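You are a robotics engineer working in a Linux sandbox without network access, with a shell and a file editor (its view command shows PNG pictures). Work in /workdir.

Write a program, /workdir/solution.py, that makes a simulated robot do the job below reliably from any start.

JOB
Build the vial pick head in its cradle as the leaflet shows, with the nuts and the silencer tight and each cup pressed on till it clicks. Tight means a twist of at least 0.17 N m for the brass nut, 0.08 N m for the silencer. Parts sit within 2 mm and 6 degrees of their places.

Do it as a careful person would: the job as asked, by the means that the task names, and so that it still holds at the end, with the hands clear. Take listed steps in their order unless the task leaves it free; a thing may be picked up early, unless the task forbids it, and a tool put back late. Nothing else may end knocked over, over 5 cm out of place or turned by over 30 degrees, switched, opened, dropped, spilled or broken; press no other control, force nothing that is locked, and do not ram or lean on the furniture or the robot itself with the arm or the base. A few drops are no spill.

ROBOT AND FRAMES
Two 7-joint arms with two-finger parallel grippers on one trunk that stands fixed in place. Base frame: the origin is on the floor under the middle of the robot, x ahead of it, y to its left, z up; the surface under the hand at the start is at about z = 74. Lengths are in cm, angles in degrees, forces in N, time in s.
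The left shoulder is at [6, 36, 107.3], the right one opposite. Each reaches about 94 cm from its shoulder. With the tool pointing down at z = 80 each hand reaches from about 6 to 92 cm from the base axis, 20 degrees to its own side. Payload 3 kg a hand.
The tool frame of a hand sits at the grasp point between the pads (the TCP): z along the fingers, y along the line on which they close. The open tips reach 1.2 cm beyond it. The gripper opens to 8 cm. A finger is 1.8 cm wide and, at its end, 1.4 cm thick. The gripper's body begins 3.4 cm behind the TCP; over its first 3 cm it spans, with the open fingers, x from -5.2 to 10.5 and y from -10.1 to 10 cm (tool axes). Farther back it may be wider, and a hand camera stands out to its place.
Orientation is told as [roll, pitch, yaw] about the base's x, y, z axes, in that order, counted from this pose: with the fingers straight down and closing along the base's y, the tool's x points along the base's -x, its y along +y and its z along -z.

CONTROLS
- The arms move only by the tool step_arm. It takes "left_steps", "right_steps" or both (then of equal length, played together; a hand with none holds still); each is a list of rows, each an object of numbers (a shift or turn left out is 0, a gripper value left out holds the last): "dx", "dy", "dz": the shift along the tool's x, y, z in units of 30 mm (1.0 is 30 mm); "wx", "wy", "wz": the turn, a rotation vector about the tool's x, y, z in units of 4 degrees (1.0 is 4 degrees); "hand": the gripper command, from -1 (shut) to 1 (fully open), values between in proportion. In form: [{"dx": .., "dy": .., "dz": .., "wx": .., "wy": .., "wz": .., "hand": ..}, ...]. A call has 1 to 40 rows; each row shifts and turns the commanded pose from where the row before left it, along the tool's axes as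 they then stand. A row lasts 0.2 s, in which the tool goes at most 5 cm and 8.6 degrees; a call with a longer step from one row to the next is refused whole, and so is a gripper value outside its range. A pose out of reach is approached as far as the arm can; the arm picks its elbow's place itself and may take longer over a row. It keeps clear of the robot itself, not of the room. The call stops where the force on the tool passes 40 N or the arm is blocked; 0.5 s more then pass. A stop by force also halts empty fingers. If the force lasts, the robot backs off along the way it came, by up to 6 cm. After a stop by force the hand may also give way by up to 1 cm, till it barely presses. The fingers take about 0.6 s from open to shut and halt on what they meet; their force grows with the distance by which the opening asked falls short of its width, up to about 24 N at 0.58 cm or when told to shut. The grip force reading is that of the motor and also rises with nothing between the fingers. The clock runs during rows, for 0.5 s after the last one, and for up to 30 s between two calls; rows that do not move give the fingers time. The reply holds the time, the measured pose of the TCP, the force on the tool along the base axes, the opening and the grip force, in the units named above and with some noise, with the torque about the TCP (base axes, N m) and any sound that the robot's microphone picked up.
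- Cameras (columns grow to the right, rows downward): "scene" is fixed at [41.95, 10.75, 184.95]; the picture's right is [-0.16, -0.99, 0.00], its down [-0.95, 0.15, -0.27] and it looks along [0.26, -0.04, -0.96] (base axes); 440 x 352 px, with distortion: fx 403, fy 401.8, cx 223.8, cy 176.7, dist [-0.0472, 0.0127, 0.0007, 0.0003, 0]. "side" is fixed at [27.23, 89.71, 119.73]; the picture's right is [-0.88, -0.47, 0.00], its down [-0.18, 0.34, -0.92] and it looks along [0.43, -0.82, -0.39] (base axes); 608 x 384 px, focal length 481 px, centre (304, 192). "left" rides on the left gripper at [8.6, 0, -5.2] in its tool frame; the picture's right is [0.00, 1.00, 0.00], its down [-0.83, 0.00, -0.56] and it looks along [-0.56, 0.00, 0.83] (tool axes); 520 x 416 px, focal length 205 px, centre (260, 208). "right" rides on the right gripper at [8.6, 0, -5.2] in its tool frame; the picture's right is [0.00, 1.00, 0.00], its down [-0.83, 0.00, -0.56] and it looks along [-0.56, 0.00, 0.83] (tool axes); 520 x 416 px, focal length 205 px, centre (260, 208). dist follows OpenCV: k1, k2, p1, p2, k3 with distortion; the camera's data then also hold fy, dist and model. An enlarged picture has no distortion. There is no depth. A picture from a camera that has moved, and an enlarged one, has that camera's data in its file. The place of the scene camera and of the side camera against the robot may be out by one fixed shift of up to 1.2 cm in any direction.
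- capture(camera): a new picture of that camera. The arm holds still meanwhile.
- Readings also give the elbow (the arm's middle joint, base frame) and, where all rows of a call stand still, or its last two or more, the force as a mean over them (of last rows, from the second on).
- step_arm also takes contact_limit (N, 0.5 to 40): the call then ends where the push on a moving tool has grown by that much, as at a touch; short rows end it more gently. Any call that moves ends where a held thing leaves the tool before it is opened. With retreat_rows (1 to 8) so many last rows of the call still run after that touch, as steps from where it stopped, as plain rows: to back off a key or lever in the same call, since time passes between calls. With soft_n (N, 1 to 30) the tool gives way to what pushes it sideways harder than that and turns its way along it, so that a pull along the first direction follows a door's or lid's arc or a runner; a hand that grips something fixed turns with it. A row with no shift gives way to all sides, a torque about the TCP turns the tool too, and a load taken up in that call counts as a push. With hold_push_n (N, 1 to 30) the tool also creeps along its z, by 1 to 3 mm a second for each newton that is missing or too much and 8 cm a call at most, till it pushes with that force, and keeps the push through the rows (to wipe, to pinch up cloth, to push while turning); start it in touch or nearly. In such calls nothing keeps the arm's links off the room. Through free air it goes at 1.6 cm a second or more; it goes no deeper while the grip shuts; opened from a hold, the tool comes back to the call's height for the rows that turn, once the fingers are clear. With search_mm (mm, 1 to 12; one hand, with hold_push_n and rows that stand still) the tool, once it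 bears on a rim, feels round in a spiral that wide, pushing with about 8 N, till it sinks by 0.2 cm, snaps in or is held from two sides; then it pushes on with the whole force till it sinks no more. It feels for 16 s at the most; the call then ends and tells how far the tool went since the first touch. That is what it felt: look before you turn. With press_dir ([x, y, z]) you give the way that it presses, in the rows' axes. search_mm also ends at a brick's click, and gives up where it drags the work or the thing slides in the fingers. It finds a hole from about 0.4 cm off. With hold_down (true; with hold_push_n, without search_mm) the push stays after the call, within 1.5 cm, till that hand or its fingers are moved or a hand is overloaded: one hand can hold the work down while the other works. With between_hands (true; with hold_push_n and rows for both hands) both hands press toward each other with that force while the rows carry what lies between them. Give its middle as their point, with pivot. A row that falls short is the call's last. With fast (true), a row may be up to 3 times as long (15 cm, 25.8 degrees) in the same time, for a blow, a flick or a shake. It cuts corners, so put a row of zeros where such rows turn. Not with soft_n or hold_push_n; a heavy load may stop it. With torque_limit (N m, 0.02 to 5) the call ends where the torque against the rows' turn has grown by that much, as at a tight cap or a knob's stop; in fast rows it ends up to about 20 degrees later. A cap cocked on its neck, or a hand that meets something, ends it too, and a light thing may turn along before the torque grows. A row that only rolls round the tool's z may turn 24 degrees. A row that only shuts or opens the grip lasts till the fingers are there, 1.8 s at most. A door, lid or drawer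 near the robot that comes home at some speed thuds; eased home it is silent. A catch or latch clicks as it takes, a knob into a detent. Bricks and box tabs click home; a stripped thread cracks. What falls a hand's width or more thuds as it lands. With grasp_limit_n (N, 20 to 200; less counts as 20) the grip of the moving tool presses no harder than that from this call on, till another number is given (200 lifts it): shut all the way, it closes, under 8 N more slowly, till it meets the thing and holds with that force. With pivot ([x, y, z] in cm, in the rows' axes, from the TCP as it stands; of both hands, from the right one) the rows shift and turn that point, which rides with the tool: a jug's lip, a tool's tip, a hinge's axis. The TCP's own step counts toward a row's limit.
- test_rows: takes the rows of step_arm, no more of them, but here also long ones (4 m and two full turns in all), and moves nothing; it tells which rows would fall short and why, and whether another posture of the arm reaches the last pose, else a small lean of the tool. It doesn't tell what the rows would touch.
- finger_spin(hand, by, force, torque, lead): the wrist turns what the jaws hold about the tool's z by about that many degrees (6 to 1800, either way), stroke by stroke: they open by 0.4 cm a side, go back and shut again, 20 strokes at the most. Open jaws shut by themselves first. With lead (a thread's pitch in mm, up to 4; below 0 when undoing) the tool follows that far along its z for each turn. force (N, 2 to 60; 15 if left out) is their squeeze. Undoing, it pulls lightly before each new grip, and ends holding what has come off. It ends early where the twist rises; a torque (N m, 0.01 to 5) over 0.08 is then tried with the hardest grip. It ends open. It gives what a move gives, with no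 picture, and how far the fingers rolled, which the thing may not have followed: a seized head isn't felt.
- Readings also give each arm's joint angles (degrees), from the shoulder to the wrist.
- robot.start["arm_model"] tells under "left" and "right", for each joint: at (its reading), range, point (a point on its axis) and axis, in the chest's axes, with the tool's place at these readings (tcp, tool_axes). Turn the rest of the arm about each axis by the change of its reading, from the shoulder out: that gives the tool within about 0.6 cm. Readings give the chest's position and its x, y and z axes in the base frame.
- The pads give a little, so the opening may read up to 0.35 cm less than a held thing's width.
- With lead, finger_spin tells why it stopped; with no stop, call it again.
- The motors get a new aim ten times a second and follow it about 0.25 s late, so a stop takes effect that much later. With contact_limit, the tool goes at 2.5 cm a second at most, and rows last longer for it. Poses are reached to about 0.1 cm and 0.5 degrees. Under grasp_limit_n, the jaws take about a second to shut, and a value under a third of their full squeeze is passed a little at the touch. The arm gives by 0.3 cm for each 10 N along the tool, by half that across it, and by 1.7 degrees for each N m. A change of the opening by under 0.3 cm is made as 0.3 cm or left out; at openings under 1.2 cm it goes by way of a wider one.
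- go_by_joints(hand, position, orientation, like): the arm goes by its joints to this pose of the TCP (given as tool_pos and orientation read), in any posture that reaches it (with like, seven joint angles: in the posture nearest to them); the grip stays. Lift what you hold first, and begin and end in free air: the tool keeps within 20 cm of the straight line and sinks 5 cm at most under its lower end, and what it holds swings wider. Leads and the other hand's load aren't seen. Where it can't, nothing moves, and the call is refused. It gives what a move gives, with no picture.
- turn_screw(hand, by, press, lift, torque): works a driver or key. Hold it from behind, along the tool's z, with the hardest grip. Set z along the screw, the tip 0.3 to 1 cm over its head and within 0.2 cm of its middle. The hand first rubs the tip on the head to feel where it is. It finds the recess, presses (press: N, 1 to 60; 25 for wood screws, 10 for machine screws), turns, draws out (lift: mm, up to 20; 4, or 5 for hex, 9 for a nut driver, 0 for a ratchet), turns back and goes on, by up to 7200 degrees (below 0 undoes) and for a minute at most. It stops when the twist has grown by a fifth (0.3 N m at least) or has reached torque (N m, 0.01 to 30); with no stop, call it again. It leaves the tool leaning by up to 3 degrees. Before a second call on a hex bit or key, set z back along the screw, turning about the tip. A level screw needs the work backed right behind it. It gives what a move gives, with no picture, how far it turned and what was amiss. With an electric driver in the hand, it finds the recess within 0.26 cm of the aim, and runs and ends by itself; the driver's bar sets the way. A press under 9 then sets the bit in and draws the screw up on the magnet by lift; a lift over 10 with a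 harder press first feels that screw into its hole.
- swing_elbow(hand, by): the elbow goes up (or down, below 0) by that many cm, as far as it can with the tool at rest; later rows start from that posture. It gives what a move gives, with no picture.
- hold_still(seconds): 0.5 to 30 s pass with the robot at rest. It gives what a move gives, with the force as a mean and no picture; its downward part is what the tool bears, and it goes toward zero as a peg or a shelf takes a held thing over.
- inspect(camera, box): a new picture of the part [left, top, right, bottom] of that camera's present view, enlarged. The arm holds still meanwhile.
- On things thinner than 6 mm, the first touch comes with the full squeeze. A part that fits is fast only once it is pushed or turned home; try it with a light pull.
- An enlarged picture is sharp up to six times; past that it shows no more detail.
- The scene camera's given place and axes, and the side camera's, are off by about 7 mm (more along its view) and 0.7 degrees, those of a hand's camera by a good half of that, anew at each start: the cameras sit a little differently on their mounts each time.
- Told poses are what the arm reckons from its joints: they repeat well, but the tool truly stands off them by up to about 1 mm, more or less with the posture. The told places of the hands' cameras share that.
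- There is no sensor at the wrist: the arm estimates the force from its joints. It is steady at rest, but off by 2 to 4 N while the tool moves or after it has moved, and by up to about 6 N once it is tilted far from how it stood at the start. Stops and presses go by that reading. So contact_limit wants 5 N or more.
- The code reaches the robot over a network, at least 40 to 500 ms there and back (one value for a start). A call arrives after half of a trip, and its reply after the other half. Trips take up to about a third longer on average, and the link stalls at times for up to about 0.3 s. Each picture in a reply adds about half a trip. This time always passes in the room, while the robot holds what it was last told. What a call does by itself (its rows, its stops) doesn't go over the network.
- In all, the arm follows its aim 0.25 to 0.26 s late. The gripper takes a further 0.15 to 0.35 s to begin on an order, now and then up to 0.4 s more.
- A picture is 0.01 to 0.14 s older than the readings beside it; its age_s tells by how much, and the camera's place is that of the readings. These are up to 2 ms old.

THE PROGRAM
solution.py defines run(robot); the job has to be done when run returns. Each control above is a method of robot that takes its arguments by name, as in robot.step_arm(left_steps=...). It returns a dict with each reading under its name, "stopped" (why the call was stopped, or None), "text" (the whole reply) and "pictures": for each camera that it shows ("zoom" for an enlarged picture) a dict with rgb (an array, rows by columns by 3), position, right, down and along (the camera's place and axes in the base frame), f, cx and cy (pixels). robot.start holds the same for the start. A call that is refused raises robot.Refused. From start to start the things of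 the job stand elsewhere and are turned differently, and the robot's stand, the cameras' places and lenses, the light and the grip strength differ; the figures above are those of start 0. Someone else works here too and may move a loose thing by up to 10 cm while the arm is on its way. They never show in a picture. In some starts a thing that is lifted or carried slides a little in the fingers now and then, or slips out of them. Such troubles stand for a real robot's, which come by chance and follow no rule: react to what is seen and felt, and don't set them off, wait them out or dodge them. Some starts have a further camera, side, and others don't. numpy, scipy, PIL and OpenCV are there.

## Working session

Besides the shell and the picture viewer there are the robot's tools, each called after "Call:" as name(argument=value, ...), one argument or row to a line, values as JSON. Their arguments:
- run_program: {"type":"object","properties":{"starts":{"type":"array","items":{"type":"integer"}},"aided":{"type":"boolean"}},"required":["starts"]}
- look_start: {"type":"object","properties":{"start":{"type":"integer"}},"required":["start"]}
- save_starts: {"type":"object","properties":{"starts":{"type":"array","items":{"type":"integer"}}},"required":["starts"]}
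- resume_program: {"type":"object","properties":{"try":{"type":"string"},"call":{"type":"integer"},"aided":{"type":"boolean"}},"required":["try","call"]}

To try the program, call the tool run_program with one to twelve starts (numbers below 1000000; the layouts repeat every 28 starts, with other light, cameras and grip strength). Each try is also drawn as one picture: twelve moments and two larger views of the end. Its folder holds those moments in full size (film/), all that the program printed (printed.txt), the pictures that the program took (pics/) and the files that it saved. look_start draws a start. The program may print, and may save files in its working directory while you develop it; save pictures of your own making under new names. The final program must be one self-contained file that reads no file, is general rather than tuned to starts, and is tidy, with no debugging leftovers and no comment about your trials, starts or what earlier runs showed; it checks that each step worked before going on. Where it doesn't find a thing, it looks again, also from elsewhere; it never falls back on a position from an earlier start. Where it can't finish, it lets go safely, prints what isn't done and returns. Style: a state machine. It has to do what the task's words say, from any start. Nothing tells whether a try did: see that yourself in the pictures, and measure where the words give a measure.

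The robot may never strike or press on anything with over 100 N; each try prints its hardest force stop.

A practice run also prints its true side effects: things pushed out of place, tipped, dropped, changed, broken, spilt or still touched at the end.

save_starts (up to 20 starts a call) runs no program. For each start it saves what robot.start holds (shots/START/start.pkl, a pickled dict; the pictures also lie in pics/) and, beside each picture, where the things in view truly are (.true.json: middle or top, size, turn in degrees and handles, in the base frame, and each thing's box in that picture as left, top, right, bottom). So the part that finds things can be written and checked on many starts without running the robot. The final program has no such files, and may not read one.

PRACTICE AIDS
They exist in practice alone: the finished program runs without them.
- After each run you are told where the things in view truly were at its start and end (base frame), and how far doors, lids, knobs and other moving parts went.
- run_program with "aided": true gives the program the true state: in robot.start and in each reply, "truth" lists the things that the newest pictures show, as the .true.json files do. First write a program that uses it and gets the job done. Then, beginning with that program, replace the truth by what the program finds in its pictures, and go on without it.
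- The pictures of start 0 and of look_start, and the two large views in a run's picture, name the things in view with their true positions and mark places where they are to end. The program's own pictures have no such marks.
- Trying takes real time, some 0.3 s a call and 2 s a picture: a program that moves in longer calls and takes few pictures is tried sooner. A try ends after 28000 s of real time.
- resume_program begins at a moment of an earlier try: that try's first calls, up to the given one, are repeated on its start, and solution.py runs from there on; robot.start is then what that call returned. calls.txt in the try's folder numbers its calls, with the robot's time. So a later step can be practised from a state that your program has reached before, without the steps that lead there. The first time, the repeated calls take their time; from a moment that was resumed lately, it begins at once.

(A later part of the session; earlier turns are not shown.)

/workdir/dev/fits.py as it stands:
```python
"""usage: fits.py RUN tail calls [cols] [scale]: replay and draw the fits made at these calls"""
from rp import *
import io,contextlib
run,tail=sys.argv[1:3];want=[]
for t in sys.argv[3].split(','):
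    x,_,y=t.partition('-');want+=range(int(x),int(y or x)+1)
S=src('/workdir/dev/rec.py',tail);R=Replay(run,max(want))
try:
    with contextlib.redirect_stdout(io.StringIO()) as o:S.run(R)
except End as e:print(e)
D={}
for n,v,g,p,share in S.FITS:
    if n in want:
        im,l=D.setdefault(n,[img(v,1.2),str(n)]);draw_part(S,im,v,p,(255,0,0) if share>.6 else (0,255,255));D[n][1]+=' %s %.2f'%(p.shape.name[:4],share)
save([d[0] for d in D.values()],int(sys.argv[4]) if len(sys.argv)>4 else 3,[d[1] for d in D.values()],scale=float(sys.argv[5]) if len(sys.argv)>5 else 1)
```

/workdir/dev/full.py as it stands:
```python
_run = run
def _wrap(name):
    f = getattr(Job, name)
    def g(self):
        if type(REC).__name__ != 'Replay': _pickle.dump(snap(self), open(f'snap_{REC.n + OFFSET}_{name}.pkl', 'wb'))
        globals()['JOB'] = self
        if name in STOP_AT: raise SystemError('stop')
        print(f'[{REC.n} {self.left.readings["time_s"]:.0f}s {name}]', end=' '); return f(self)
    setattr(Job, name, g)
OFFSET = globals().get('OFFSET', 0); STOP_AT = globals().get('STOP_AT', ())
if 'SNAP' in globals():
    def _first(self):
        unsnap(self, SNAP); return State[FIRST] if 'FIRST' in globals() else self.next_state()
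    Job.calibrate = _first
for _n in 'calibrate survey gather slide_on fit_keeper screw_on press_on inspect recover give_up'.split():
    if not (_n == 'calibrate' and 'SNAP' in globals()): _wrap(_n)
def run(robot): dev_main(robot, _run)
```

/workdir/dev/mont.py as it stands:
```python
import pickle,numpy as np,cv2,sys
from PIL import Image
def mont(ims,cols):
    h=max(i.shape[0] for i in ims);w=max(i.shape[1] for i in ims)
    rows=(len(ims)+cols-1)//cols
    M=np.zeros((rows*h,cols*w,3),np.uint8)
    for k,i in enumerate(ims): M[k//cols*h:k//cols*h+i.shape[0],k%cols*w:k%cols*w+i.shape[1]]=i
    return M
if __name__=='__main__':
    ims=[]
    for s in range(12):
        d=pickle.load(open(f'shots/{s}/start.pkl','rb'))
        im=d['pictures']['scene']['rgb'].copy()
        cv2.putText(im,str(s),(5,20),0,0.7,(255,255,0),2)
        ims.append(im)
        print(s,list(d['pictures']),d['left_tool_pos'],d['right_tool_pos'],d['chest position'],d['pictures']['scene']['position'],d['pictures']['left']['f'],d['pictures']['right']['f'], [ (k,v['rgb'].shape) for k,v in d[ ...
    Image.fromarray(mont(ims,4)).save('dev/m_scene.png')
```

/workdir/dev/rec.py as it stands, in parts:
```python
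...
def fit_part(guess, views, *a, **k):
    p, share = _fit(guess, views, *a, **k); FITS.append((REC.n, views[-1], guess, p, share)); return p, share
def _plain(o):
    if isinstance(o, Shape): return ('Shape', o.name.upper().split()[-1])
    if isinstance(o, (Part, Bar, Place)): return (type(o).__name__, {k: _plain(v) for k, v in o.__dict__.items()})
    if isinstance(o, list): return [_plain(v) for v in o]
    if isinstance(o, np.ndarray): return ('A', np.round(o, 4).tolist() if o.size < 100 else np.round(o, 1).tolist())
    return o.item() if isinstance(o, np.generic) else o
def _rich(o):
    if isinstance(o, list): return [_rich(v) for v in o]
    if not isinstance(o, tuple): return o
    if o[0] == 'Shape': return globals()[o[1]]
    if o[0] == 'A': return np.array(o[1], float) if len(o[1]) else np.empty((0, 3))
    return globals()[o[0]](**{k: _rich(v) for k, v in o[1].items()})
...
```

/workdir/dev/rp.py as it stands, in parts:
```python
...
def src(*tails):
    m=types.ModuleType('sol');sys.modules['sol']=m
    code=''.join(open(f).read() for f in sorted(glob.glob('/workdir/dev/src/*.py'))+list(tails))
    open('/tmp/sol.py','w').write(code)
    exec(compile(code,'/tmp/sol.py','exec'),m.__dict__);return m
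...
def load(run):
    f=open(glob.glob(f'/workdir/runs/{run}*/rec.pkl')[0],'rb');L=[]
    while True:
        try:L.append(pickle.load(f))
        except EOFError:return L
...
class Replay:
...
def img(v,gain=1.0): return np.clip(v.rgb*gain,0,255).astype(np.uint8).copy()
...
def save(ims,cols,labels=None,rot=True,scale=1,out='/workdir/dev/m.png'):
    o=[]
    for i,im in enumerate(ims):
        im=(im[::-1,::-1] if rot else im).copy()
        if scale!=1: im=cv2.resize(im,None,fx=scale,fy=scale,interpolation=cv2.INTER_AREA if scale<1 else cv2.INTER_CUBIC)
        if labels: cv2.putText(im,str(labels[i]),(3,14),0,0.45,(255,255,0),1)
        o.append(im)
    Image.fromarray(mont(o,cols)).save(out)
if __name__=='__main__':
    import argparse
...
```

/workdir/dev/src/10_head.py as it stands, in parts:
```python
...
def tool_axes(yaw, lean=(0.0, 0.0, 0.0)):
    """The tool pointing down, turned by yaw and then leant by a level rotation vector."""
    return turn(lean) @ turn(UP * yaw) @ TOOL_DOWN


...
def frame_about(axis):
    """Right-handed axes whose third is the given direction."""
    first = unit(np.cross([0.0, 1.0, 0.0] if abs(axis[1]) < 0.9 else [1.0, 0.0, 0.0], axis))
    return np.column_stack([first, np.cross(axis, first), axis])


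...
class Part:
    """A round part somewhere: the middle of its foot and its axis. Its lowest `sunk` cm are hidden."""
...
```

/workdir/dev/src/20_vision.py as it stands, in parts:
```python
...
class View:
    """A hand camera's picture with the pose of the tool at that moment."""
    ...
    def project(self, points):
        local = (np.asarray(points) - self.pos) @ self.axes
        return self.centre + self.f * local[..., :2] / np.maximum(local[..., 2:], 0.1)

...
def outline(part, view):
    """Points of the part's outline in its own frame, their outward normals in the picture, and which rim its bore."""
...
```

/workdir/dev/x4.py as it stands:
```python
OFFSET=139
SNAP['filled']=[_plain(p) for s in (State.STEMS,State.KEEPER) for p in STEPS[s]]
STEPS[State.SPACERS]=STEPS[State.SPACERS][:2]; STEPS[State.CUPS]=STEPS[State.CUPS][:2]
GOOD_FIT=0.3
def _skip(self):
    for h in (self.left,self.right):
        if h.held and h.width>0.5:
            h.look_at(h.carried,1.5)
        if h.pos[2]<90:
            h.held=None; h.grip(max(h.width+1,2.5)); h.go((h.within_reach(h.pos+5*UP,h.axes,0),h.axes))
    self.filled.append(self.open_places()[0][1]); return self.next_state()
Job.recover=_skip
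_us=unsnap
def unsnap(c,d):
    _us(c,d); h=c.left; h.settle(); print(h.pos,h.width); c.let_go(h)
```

View /workdir/runs/017_start0/film.png

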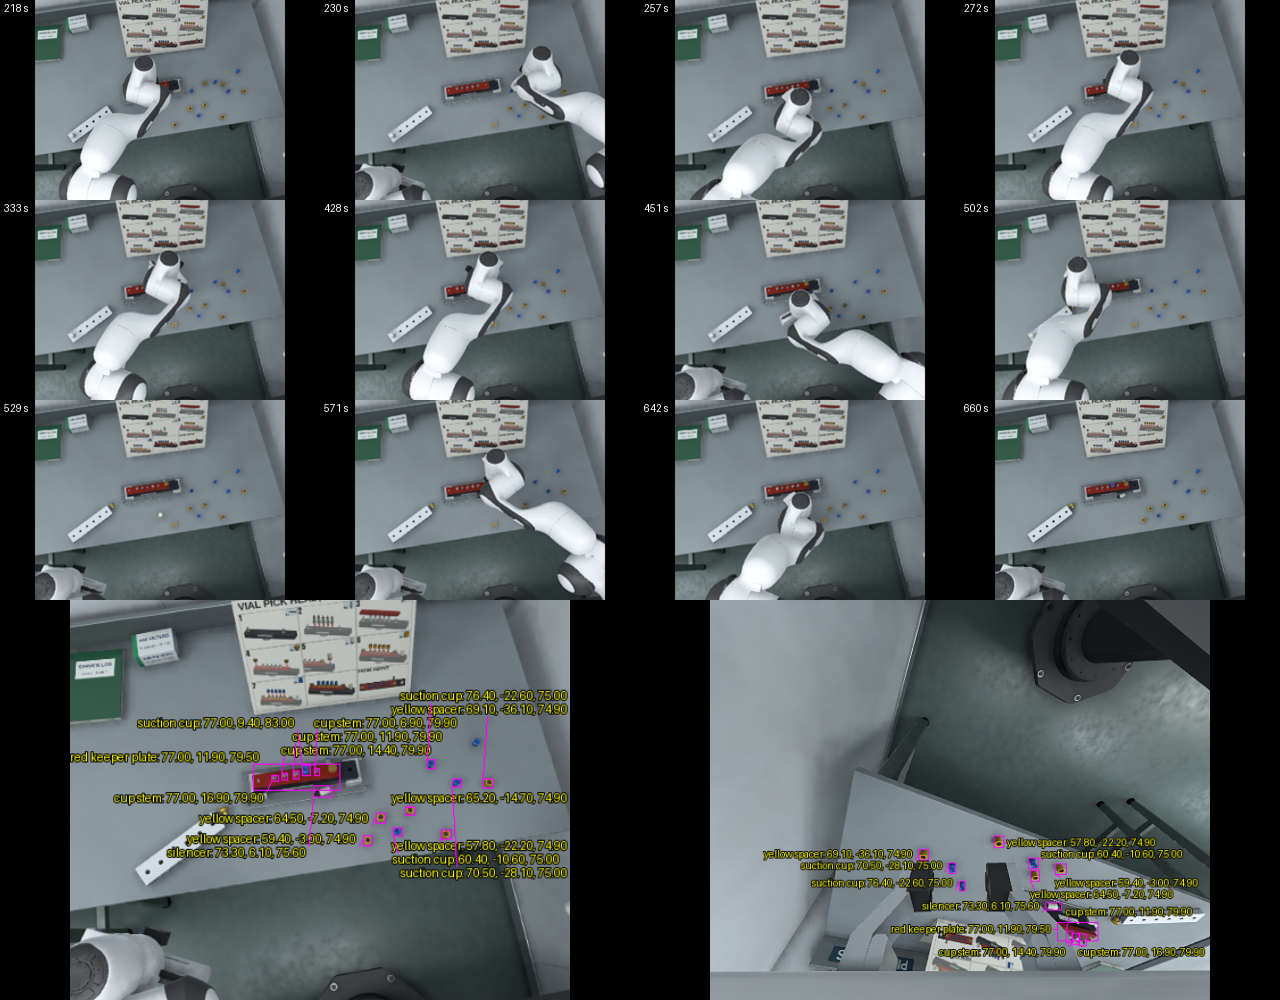

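```bash
cd /workdir/dev && sed -i 's/^S=src.*/S=src("\/workdir\/dev\/rec.py",*tail.split(","));R=Replay(run,max(want))/' fits.py && python3 fits.py 017 snap.py,x4.py,full.py 12,26,34,57,63,71,84,93,111,122,136,142 4 0.9
```

```text
end
```

View /workdir/dev/m.png

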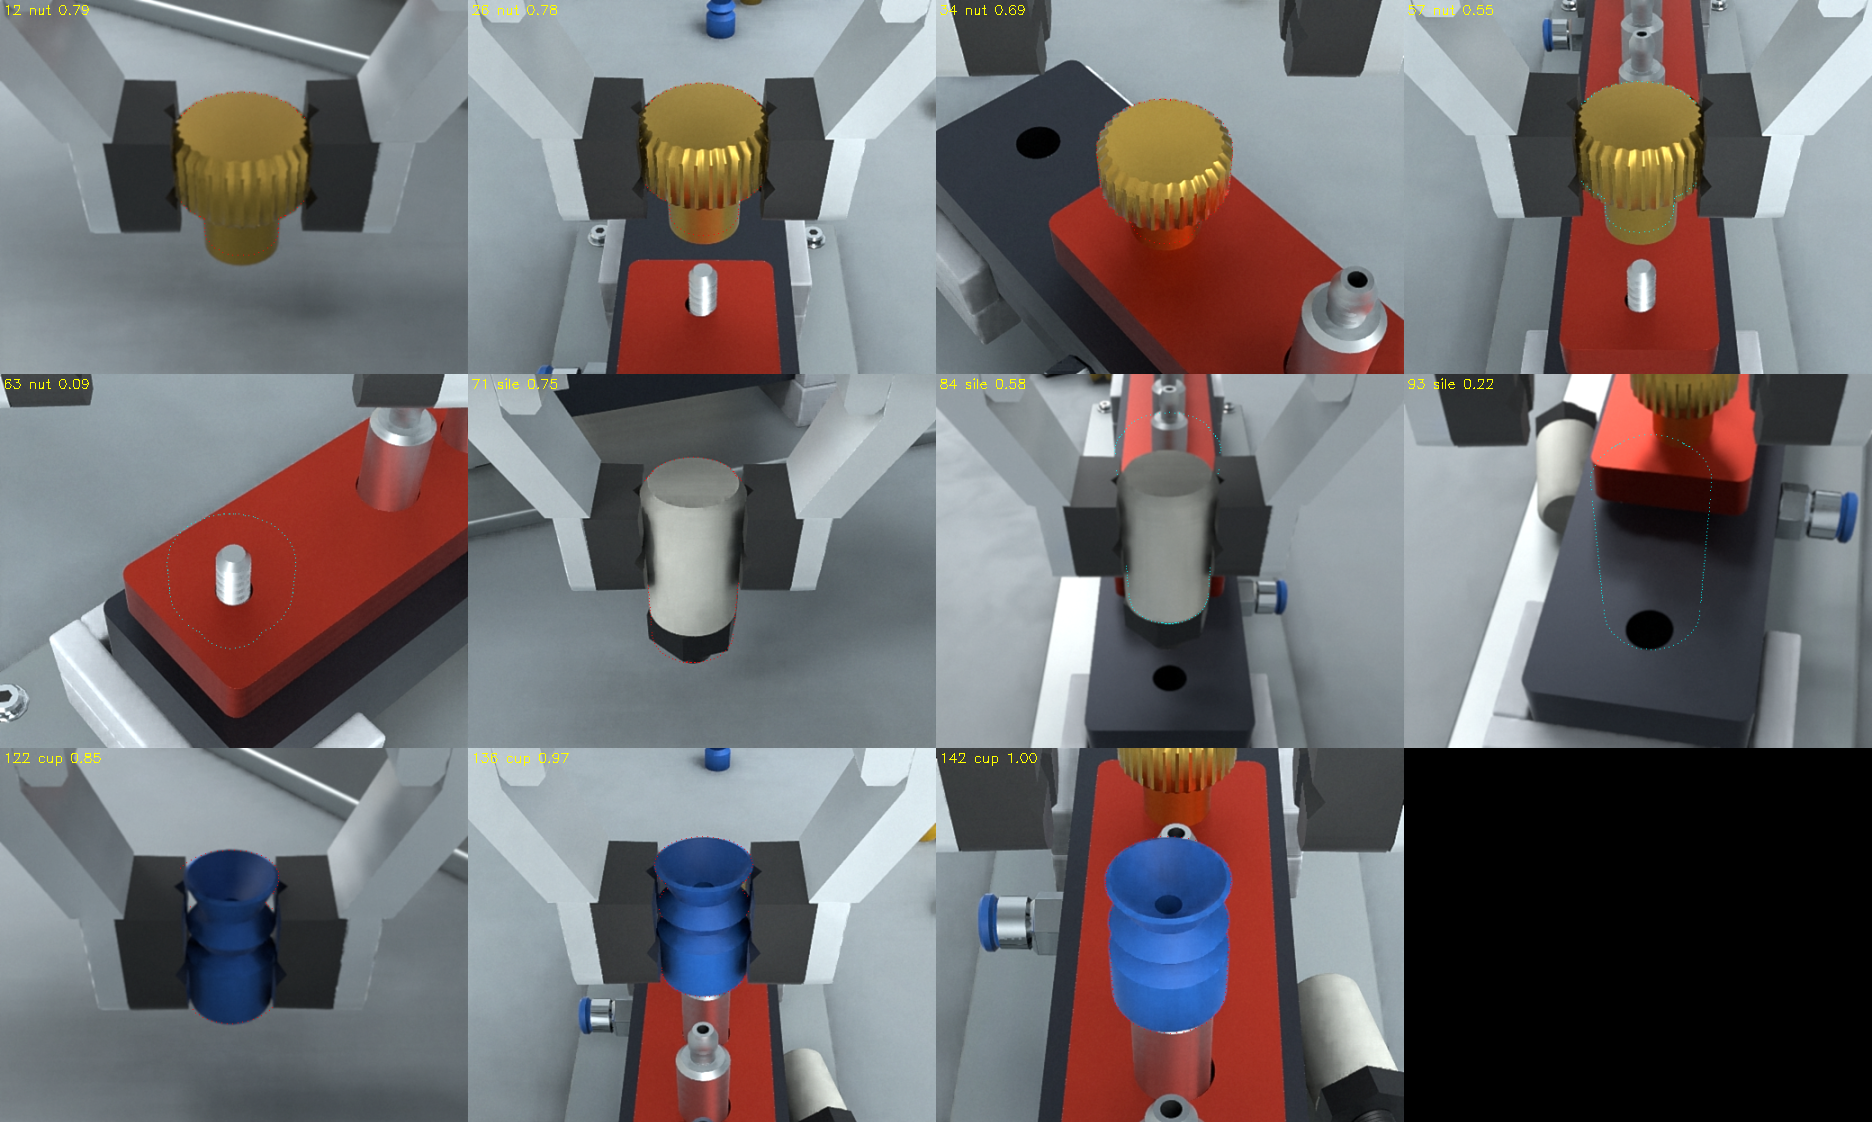

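```bash
cd /workdir/dev && python3 - <<'E'
from rp import *
L=load('017')
for i in (29,31,110,139):
    t=L[i][2]['text'];print(i,'\n'.join(l for l in t.split('\n') if not l.startswith(('right','chest'))), '\n')
for i in range(107,143):
    r=L[i][2]
    if r.get('truth'):
        print(i,[(x['centre'],x['size'],x['tilt']) for x in r['truth'] if 'suction' in x['name']][:2], r.get('heard'))
print(L[110][1],L[109][1])
E
python3 rp.py 017 -n 107,111,122,136 -c 4 -s 0.9
```

```text
29 time_s: 333.4
left_tool_pos: [77.02, 2.92, 81.89]
left_orientation: [-0.8, -0.2, 129.3]
left_force: [-0.7, -0.1, 0.2]
left_mean force: [-0.93, -0.25, 0.33]
left_wrist_torque: [0.05, -0.13, -0.14]
left_gripper_width: 3.24
left_grip_force: 0.0
left_joint angles: [9.0, 67.7, 30.6, 54.6, -32.4, 64.6, -193.9]
left_elbow: [36.91, 26.78, 112.68]
fingers rolled: 1040.0
strokes: 7 

31 time_s: 427.7
left_tool_pos: [76.96, 2.95, 81.53]
left_orientation: [0.2, 0.7, -130.4]
left_force: [0.2, -0.1, -0.3]
left_mean force: [0.17, -0.25, -0.29]
left_wrist_torque: [0.21, 0.12, 0.07]
left_gripper_width: 3.31
left_grip_force: 0.1
left_joint angles: [16.0, 64.6, 16.4, 56.1, -17.7, 61.0, -98.5]
left_elbow: [36.09, 25.0, 113.7]
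fingers rolled: 254.0
strokes: 4
stopped: the twist at the wrist rose to the torque asked for 

110 time_s: 598.9
left_tool_pos: [60.37, -10.55, 75.88]
left_orientation: [0.1, 0.2, -80.1]
left_force: [0.7, 0.0, -0.2]
left_wrist_torque: [0.18, -0.09, -0.13]
left_gripper_width: 1.05
left_grip_force: 24.3
left_joint angles: [31.2, 55.4, 11.7, 82.0, -14.1, 44.1, -31.9]
left_elbow: [31.29, 18.71, 118.6]
left joints allow a turn about the tool's z of: [190.0, -180.0]
stopped in row 1 (left hand): the held thing left the tool; the commanded pose is now the measured one 

139 time_s: 653.0
left_tool_pos: [77.01, 9.46, 82.93]
left_orientation: [0.1, 0.0, -89.8]
left_force: [-0.7, -0.2, 5.1]
left_wrist_torque: [0.15, 0.03, -0.01]
left_gripper_width: 1.56
left_grip_force: 7.5
left_joint angles: [12.1, 56.1, 12.5, 69.0, -12.5, 56.1, -63.7]
left_elbow: [35.7, 27.81, 118.21]
left joints allow a turn about the tool's z of: [160.0, -200.0] 

107 [([73.6, -9.7, 75.0], [1.6, 1.6, 2.0], 0), ([60.4, -10.6, 75.0], [1.6, 1.6, 2.0], 0)] None
108 [([73.6, -9.7, 75.0], [1.6, 1.6, 2.0], 0), ([60.4, -10.6, 75.0], [1.6, 1.6, 2.0], 0)] None
109 [([73.6, -9.7, 75.0], [1.6, 1.6, 2.0], 0), ([60.4, -10.6, 75.0], [1.6, 1.6, 2.0], 0)] None
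110 [([73.6, -9.7, 75.0], [1.6, 1.6, 2.0], 0), ([60.4, -10.6, 75.5], [1.6, 1.6, 2.0], 0)] None
111 [([73.6, -9.7, 75.0], [1.6, 1.6, 2.0], 0), ([60.4, -10.6, 75.3], [1.6, 1.6, 2.0], 0)] None
112 [([73.6, -9.7, 75.0], [1.6, 1.6, 2.0], 0), ([60.4, -10.6, 75.0], [1.6, 1.6, 2.0], 0)] None
113 [([73.6, -9.7, 75.0], [1.6, 1.6, 2.0], 0), ([60.4, -10.6, 75.0], [1.6, 1.6, 2.0], 0)] None
114 [([73.6, -9.7, 75.0], [1.6, 1.6, 2.0], 0), ([60.4, -10.6, 75.0], [1.6, 1.6, 2.0], 0)] None
115 [([73.6, -9.7, 75.0], [1.6, 1.6, 2.0], 0), ([60.4, -10.6, 75.0], [1.6, 1.6, 2.0], 0)] None
116 [([73.6, -9.7, 75.0], [1.6, 1.6, 2.0], 0), ([60.4, -10.6, 75.0], [1.6, 1.6, 2.0], 0)] None
117 [([73.6, -9.7, 75.0], [1.6, 1.6, 2.0], 0), ([60.4, -10.6, 75.0], [1.6, 1.6, 2.0], 0)] None
118 [([73.6, -9.7, 75.0], [1.6, 1.6, 2.0], 0), ([60.4, -10.6, 75.0], [1.6, 1.6, 2.0], 0)] None
119 [([73.6, -9.7, 75.0], [1.6, 1.6, 2.0], 0), ([60.4, -10.6, 75.0], [1.6, 1.6, 2.0], 0)] None
120 [([73.6, -9.7, 75.8], [1.6, 1.6, 2.0], 0), ([60.4, -10.6, 75.0], [1.6, 1.6, 2.0], 0)] None
121 [([63.4, 7.9, 76.6], [1.6, 1.6, 2.0], 0), ([60.4, -10.6, 75.0], [1.6, 1.6, 2.0], 0)] None
122 [([63.4, 7.9, 76.6], [1.6, 1.6, 2.0], 0), ([60.4, -10.6, 75.0], [1.6, 1.6, 2.0], 0)] None
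123 [([63.4, 7.9, 76.1], [1.6, 1.6, 2.0], 3), ([60.4, -10.6, 75.0], [1.6, 1.6, 2.0], 0)] None
124 [([63.4, 7.8, 75.1], [1.6, 1.6, 2.0], 3), ([60.4, -10.6, 75.0], [1.6, 1.6, 2.0], 0)] None
125 [([63.3, 7.8, 75.0], [1.6, 1.6, 2.0], 0), ([60.4, -10.6, 75.0], [1.6, 1.6, 2.0], 0)] None
126 [([63.3, 7.8, 75.0], [1.6, 1.6, 2.0], 0), ([60.4, -10.6, 75.0], [1.6, 1.6, 2.0], 0)] None
127 [([63.3, 7.8, 75.0], [1.6, 1.6, 2.0], 0), ([60.4, -10.6, 75.0], [1.6, 1.6, 2.0], 0)] None
128 [([63.3, 7.8, 75.0], [1.6, 1.6, 2.0], 0), ([60.4, -10.6, 75.0], [1.6, 1.6, 2.0], 0)] None
129 [([63.3, 7.8, 75.0], [1.6, 1.6, 2.0], 0), ([60.4, -10.6, 75.0], [1.6, 1.6, 2.0], 0)] None
130 [([63.3, 7.8, 75.0], [1.6, 1.6, 2.0], 0), ([60.4, -10.6, 75.0], [1.6, 1.6, 2.0], 0)] None
131 [([63.3, 7.8, 75.0], [1.6, 1.6, 2.0], 0), ([60.4, -10.6, 75.0], [1.6, 1.6, 2.0], 0)] None
132 [([63.3, 7.8, 75.0], [1.6, 1.6, 2.0], 0), ([60.4, -10.6, 75.0], [1.6, 1.6, 2.0], 0)] None
133 [([63.3, 7.8, 75.7], [1.6, 1.6, 2.0], 0), ([60.4, -10.6, 75.0], [1.6, 1.6, 2.0], 0)] None
134 [([77.0, 9.4, 85.2], [1.6, 1.6, 2.0], 0), ([60.4, -10.6, 75.0], [1.6, 1.6, 2.0], 0)] None
135 [([77.0, 9.4, 85.2], [1.6, 1.6, 2.0], 0), ([60.4, -10.6, 75.0], [1.6, 1.6, 2.0], 0)] None
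136 [([77.0, 9.4, 85.2], [1.6, 1.6, 2.0], 0), ([60.4, -10.6, 75.0], [1.6, 1.6, 2.0], 0)] None
137 [([77.0, 9.5, 83.9], [1.6, 1.6, 2.0], 0), ([60.4, -10.6, 75.0], [1.6, 1.6, 2.0], 0)] None
138 [([77.0, 9.4, 84.0], [1.6, 1.6, 2.0], 0), ([60.4, -10.6, 75.0], [1.6, 1.6, 2.0], 0)] None
139 [([77.0, 9.4, 82.9], [1.6, 1.6, 2.0], 0), ([60.4, -10.6, 75.0], [1.6, 1.6, 2.0], 0)] None
140 [([77.0, 9.4, 83.0], [1.6, 1.6, 2.0], 0), ([60.4, -10.6, 75.0], [1.6, 1.6, 2.0], 0)] None
141 [([77.0, 9.4, 83.0], [1.6, 1.6, 2.0], 0), ([60.4, -10.6, 75.0], [1.6, 1.6, 2.0], 0)] None
142 [([77.0, 9.4, 83.0], [1.6, 1.6, 2.0], 0), ([60.4, -10.6, 75.0], [1.6, 1.6, 2.0], 0)] None
{'left_steps': [{'dx': 0.000930840377392992, 'dy': 0.0, 'dz': -0.2666650420420765, 'wx': 2.3337109668378134e-18, 'wy': -3.3045850610494243e-19, 'wz': 1.9879366026241725e-16}]} {'left_steps': [{'hand': -0.6625}]}
[107, 111, 122, 136]
```

View /workdir/dev/m.png

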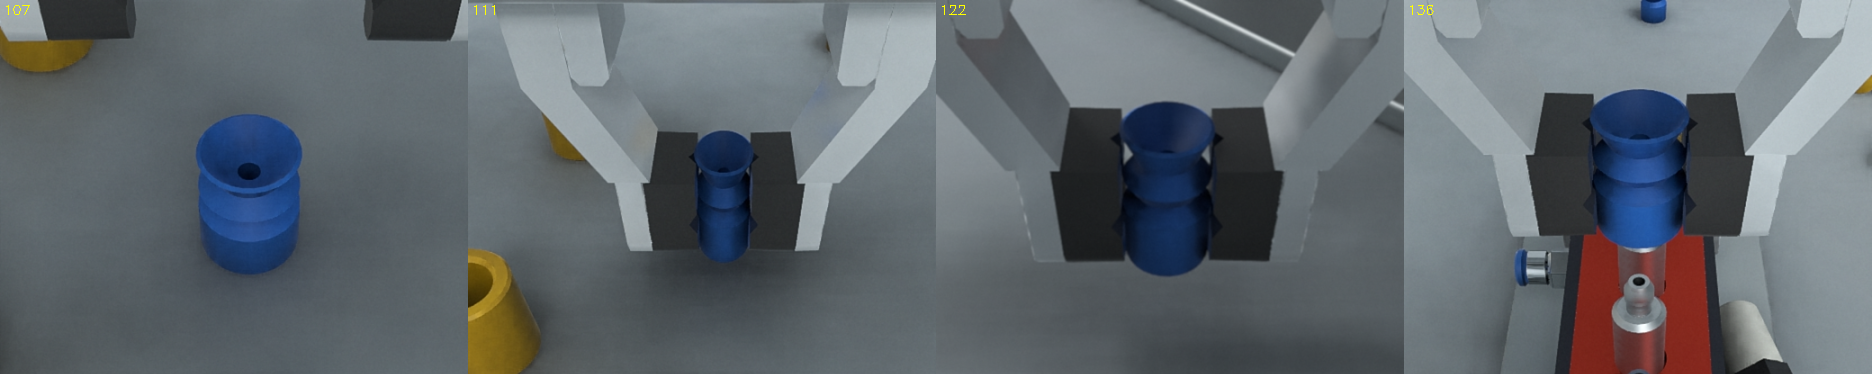

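```bash
cd /workdir/dev && cat > t19.py <<'E'
from rp import *
import io,contextlib
S=src('rec.py','snap.py','x4.py','full.py');R=Replay('017')
try:
    with contextlib.redirect_stdout(io.StringIO()) as o:S.run(R)
except End as e:print(e)
F={n:(v,g,p,s) for n,v,g,p,s in S.FITS}
pickle.dump({n:(v.__dict__,S._plain(g),S._plain(p),s) for n,(v,g,p,s) in F.items()},open('f017.pkl','wb'))
ims=[]
for n in (7,12,34,66,71,78):
    v,g,p,s=F[n]
    im=cv2.resize(img(v,1.3),None,fx=3,fy=3,interpolation=cv2.INTER_CUBIC)
    pts,_,_=S.outline(p,v);px=v.project(p.foot+pts@S.frame_about(p.axis).T)*3
    for u in px: cv2.circle(im,(int(u[0]),int(u[1])),1,(255,0,0),-1)
    c=px.mean(0).astype(int);x0=max(0,c[0]-300);y0=max(0,c[1]-400)
    im=im[y0:y0+800,x0:x0+600];pad=np.zeros((800,600,3),np.uint8);pad[:im.shape[0],:im.shape[1]]=im;ims.append(pad)
save(ims,3,(7,12,34,66,71,78))
E
python3 t19.py
```

```text
(no output)
```

View /workdir/dev/m.png

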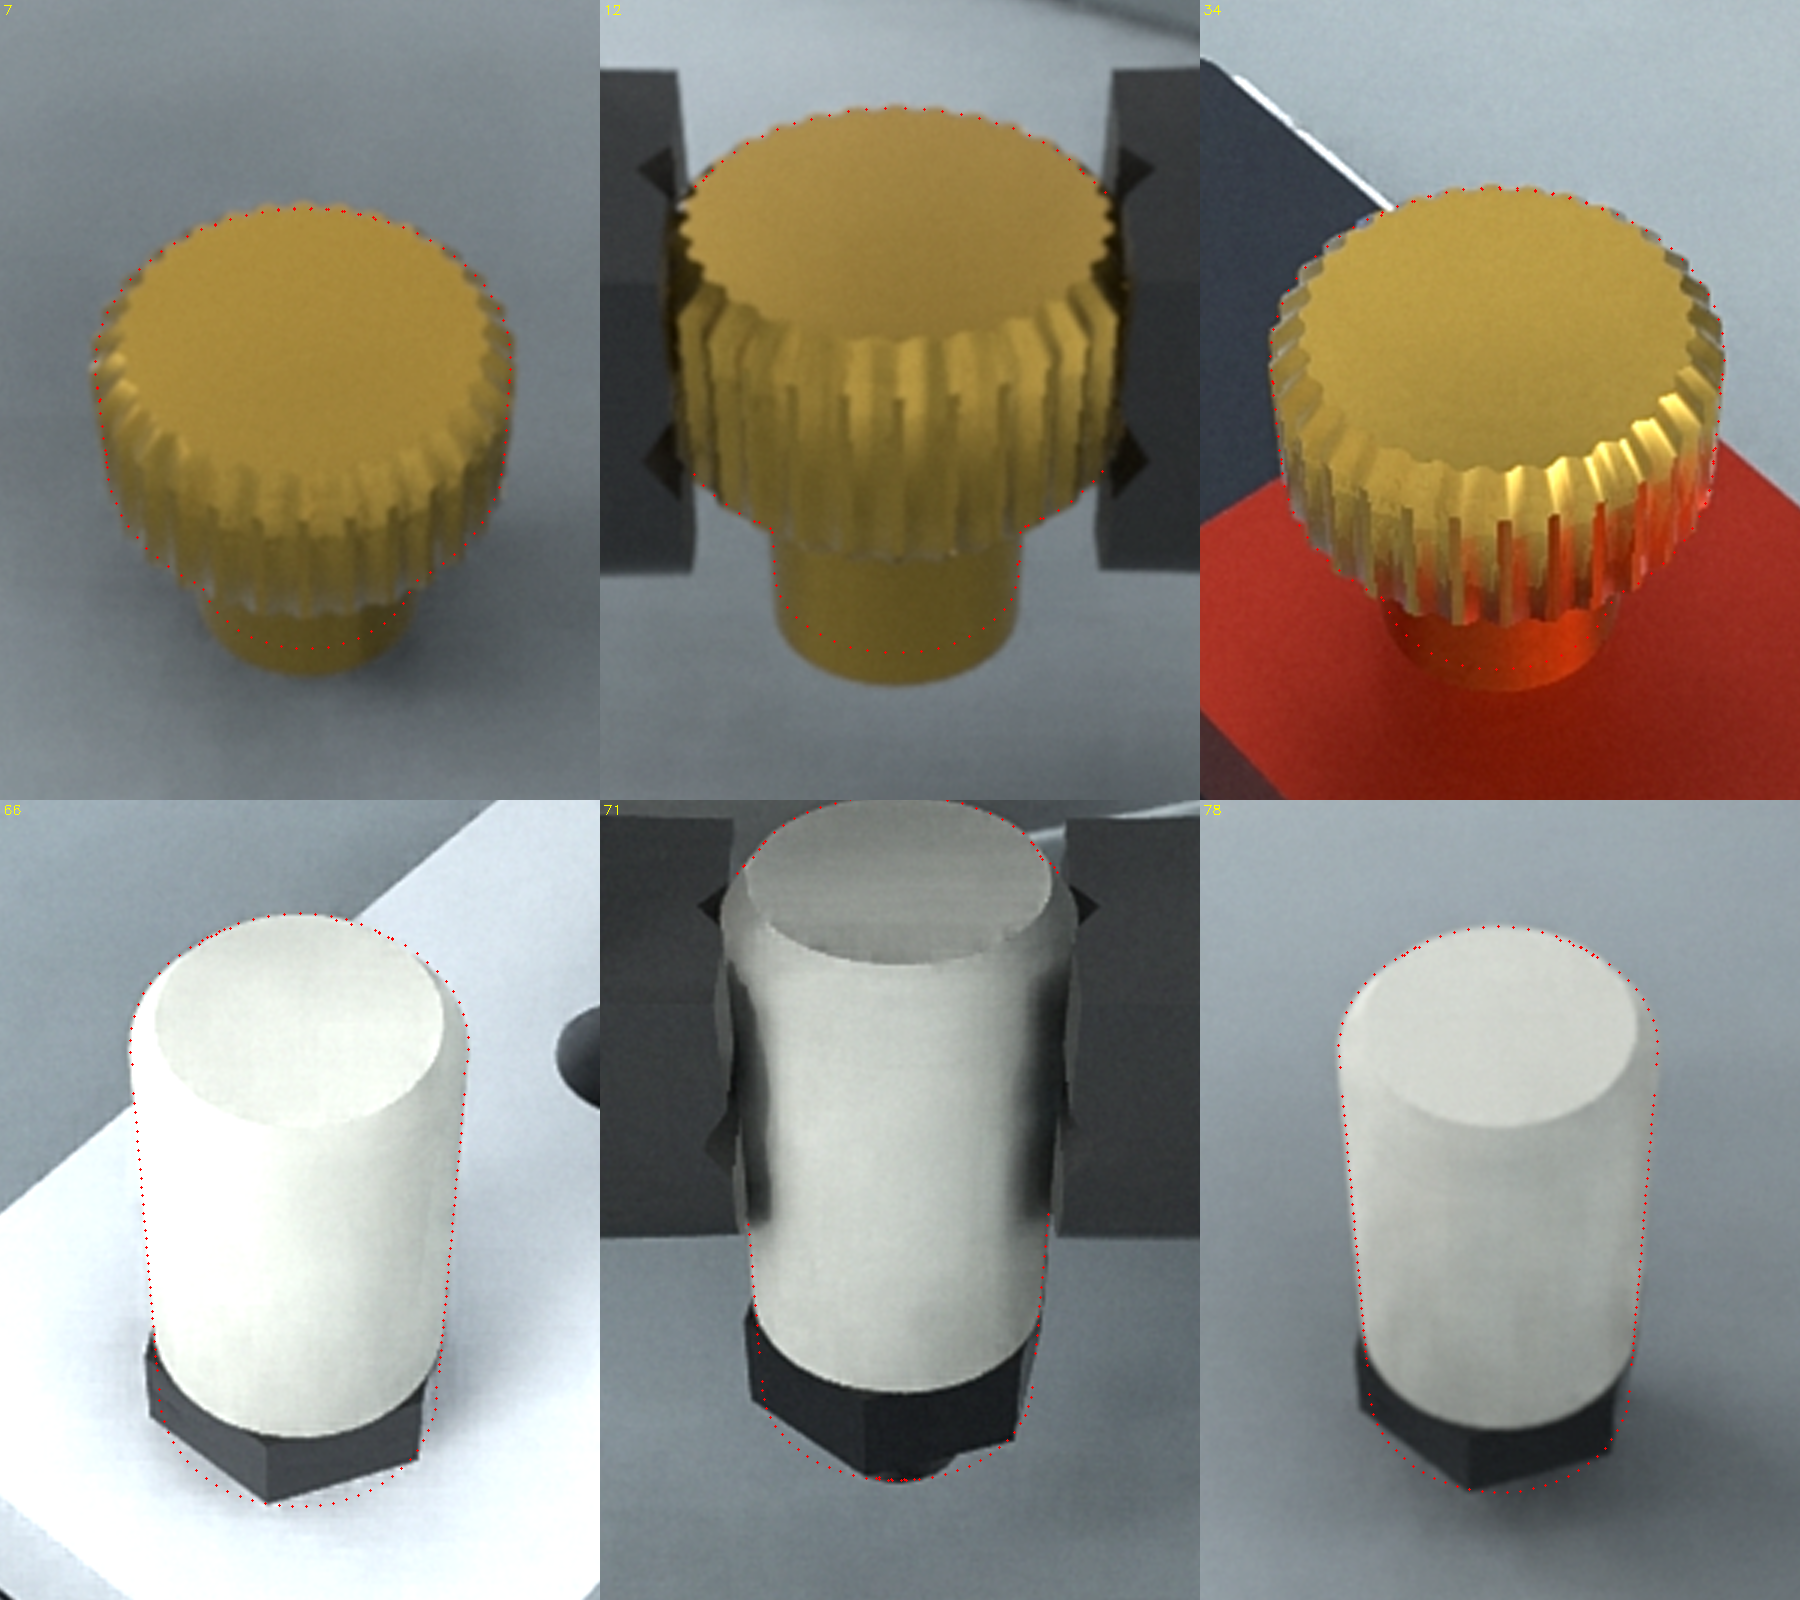

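```bash
cd /workdir/dev && cat > t20.py <<'E'
from rp import *
S=src('rec.py');S.REC=types.SimpleNamespace(n=0)
F=pickle.load(open('f017.pkl','rb'))
def V(n):
    v=S.View.__new__(S.View);v.__dict__.update(F[n][0]);return v,S._rich(F[n][1]),S._rich(F[n][2])
if __name__=='__main__':
  for tint in ((0,1,-1),):
   for neck,H,rn,rh,ch in ((1.0,2.0,.63,1.1,.15),(1.1,2.1,.63,1.1,.15),(1.2,2.2,.63,1.1,.15),(1.2,2.1,.63,1.1,.15),(1.3,2.3,.63,1.1,.15),(1.2,2.2,.6,1.1,.15),(1.2,2.2,.65,1.1,.15),(1.2,2.2,.63,1.08,.15),(1.1,2.2,.63,1.1,.15),(1.3,2.2,.63,1.1,.15)):
    sh=S.replace(S.NUT,profile=((rn,0),(rn,neck),(rh-.1,neck),(rh,neck+.1),(rh,H-ch),(rh-ch,H)),tint=tint)
    out=[]
    for n in (7,20,38,51,12,26,43,57,34):
        v,g,p=V(n)
        held=n in(12,26,43,57)
        q,s=S.fit_part(S.Part(sh,p.foot-(H-1.9)*S.UP*(held or n==34),S.UP),[v],(.3,.3,.3) if held or n==34 else (1,1,.03),reach=.3)
        out.append('%.2f'%s+(' (%.2f %.2f)'%tuple((v.tool_axes.T@(q.foot-v.tool_pos))[[0,2]]) if held else ' z%.2f'%q.foot[2] if n==34 else ''))
    print(neck,H,rn,rh,' | '.join(out))
E
python3 t20.py
```

```text
1.0 2.0 0.63 1.1 0.82 | 0.82 | 0.81 | 0.82 | 0.95 (0.38 1.48) | 0.99 (0.33 1.44) | 0.95 (0.39 1.42) | 0.77 (0.28 1.52) | 0.68 z79.94
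1.1 2.1 0.63 1.1 0.95 | 0.96 | 0.94 | 0.98 | 1.00 (0.27 1.64) | 1.00 (0.20 1.62) | 1.00 (0.29 1.57) | 0.93 (0.20 1.66) | 0.74 z79.85
1.2 2.2 0.63 1.1 0.97 | 1.00 | 0.96 | 1.00 | 0.79 (0.06 1.84) | 0.85 (0.01 1.81) | 0.81 (0.14 1.74) | 0.81 (-0.01 1.88) | 0.72 z79.68
1.2 2.1 0.63 1.1 0.89 | 0.94 | 0.91 | 0.95 | 0.80 (0.26 1.64) | 0.84 (0.20 1.62) | 0.83 (0.28 1.58) | 0.82 (0.20 1.66) | 0.73 z79.85
1.3 2.3 0.63 1.1 0.85 | 0.86 | 0.84 | 0.86 | 0.74 (0.31 1.82) | 0.76 (0.22 1.80) | 0.76 (0.33 1.75) | 0.82 (-0.25 2.10) | 0.64 z79.60
1.2 2.2 0.6 1.1 0.96 | 0.98 | 0.94 | 0.99 | 0.85 (0.24 1.75) | 0.82 (0.15 1.74) | 0.85 (0.27 1.68) | 0.88 (0.09 1.83) | 0.75 z79.71
1.2 2.2 0.65 1.1 0.91 | 0.99 | 0.91 | 0.94 | 0.79 (-0.02 1.88) | 0.83 (-0.07 1.86) | 0.82 (-0.01 1.81) | 0.84 (-0.07 1.90) | 0.72 z79.68
1.2 2.2 0.63 1.08 0.89 | 0.90 | 0.94 | 0.89 | 0.82 (0.06 1.82) | 0.81 (0.02 1.79) | 0.84 (0.07 1.76) | 0.80 (0.01 1.85) | 0.71 z79.81
1.1 2.2 0.63 1.1 0.98 | 0.99 | 0.96 | 0.99 | 1.00 (0.02 1.86) | 1.00 (-0.04 1.84) | 1.00 (0.04 1.79) | 0.98 (-0.03 1.88) | 0.77 z79.66
1.3 2.2 0.63 1.1 0.86 | 0.91 | 0.88 | 0.88 | 0.76 (0.03 1.85) | 0.87 (-0.04 1.84) | 0.80 (0.04 1.79) | 0.81 (-0.02 1.88) | 0.73 z79.69
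```

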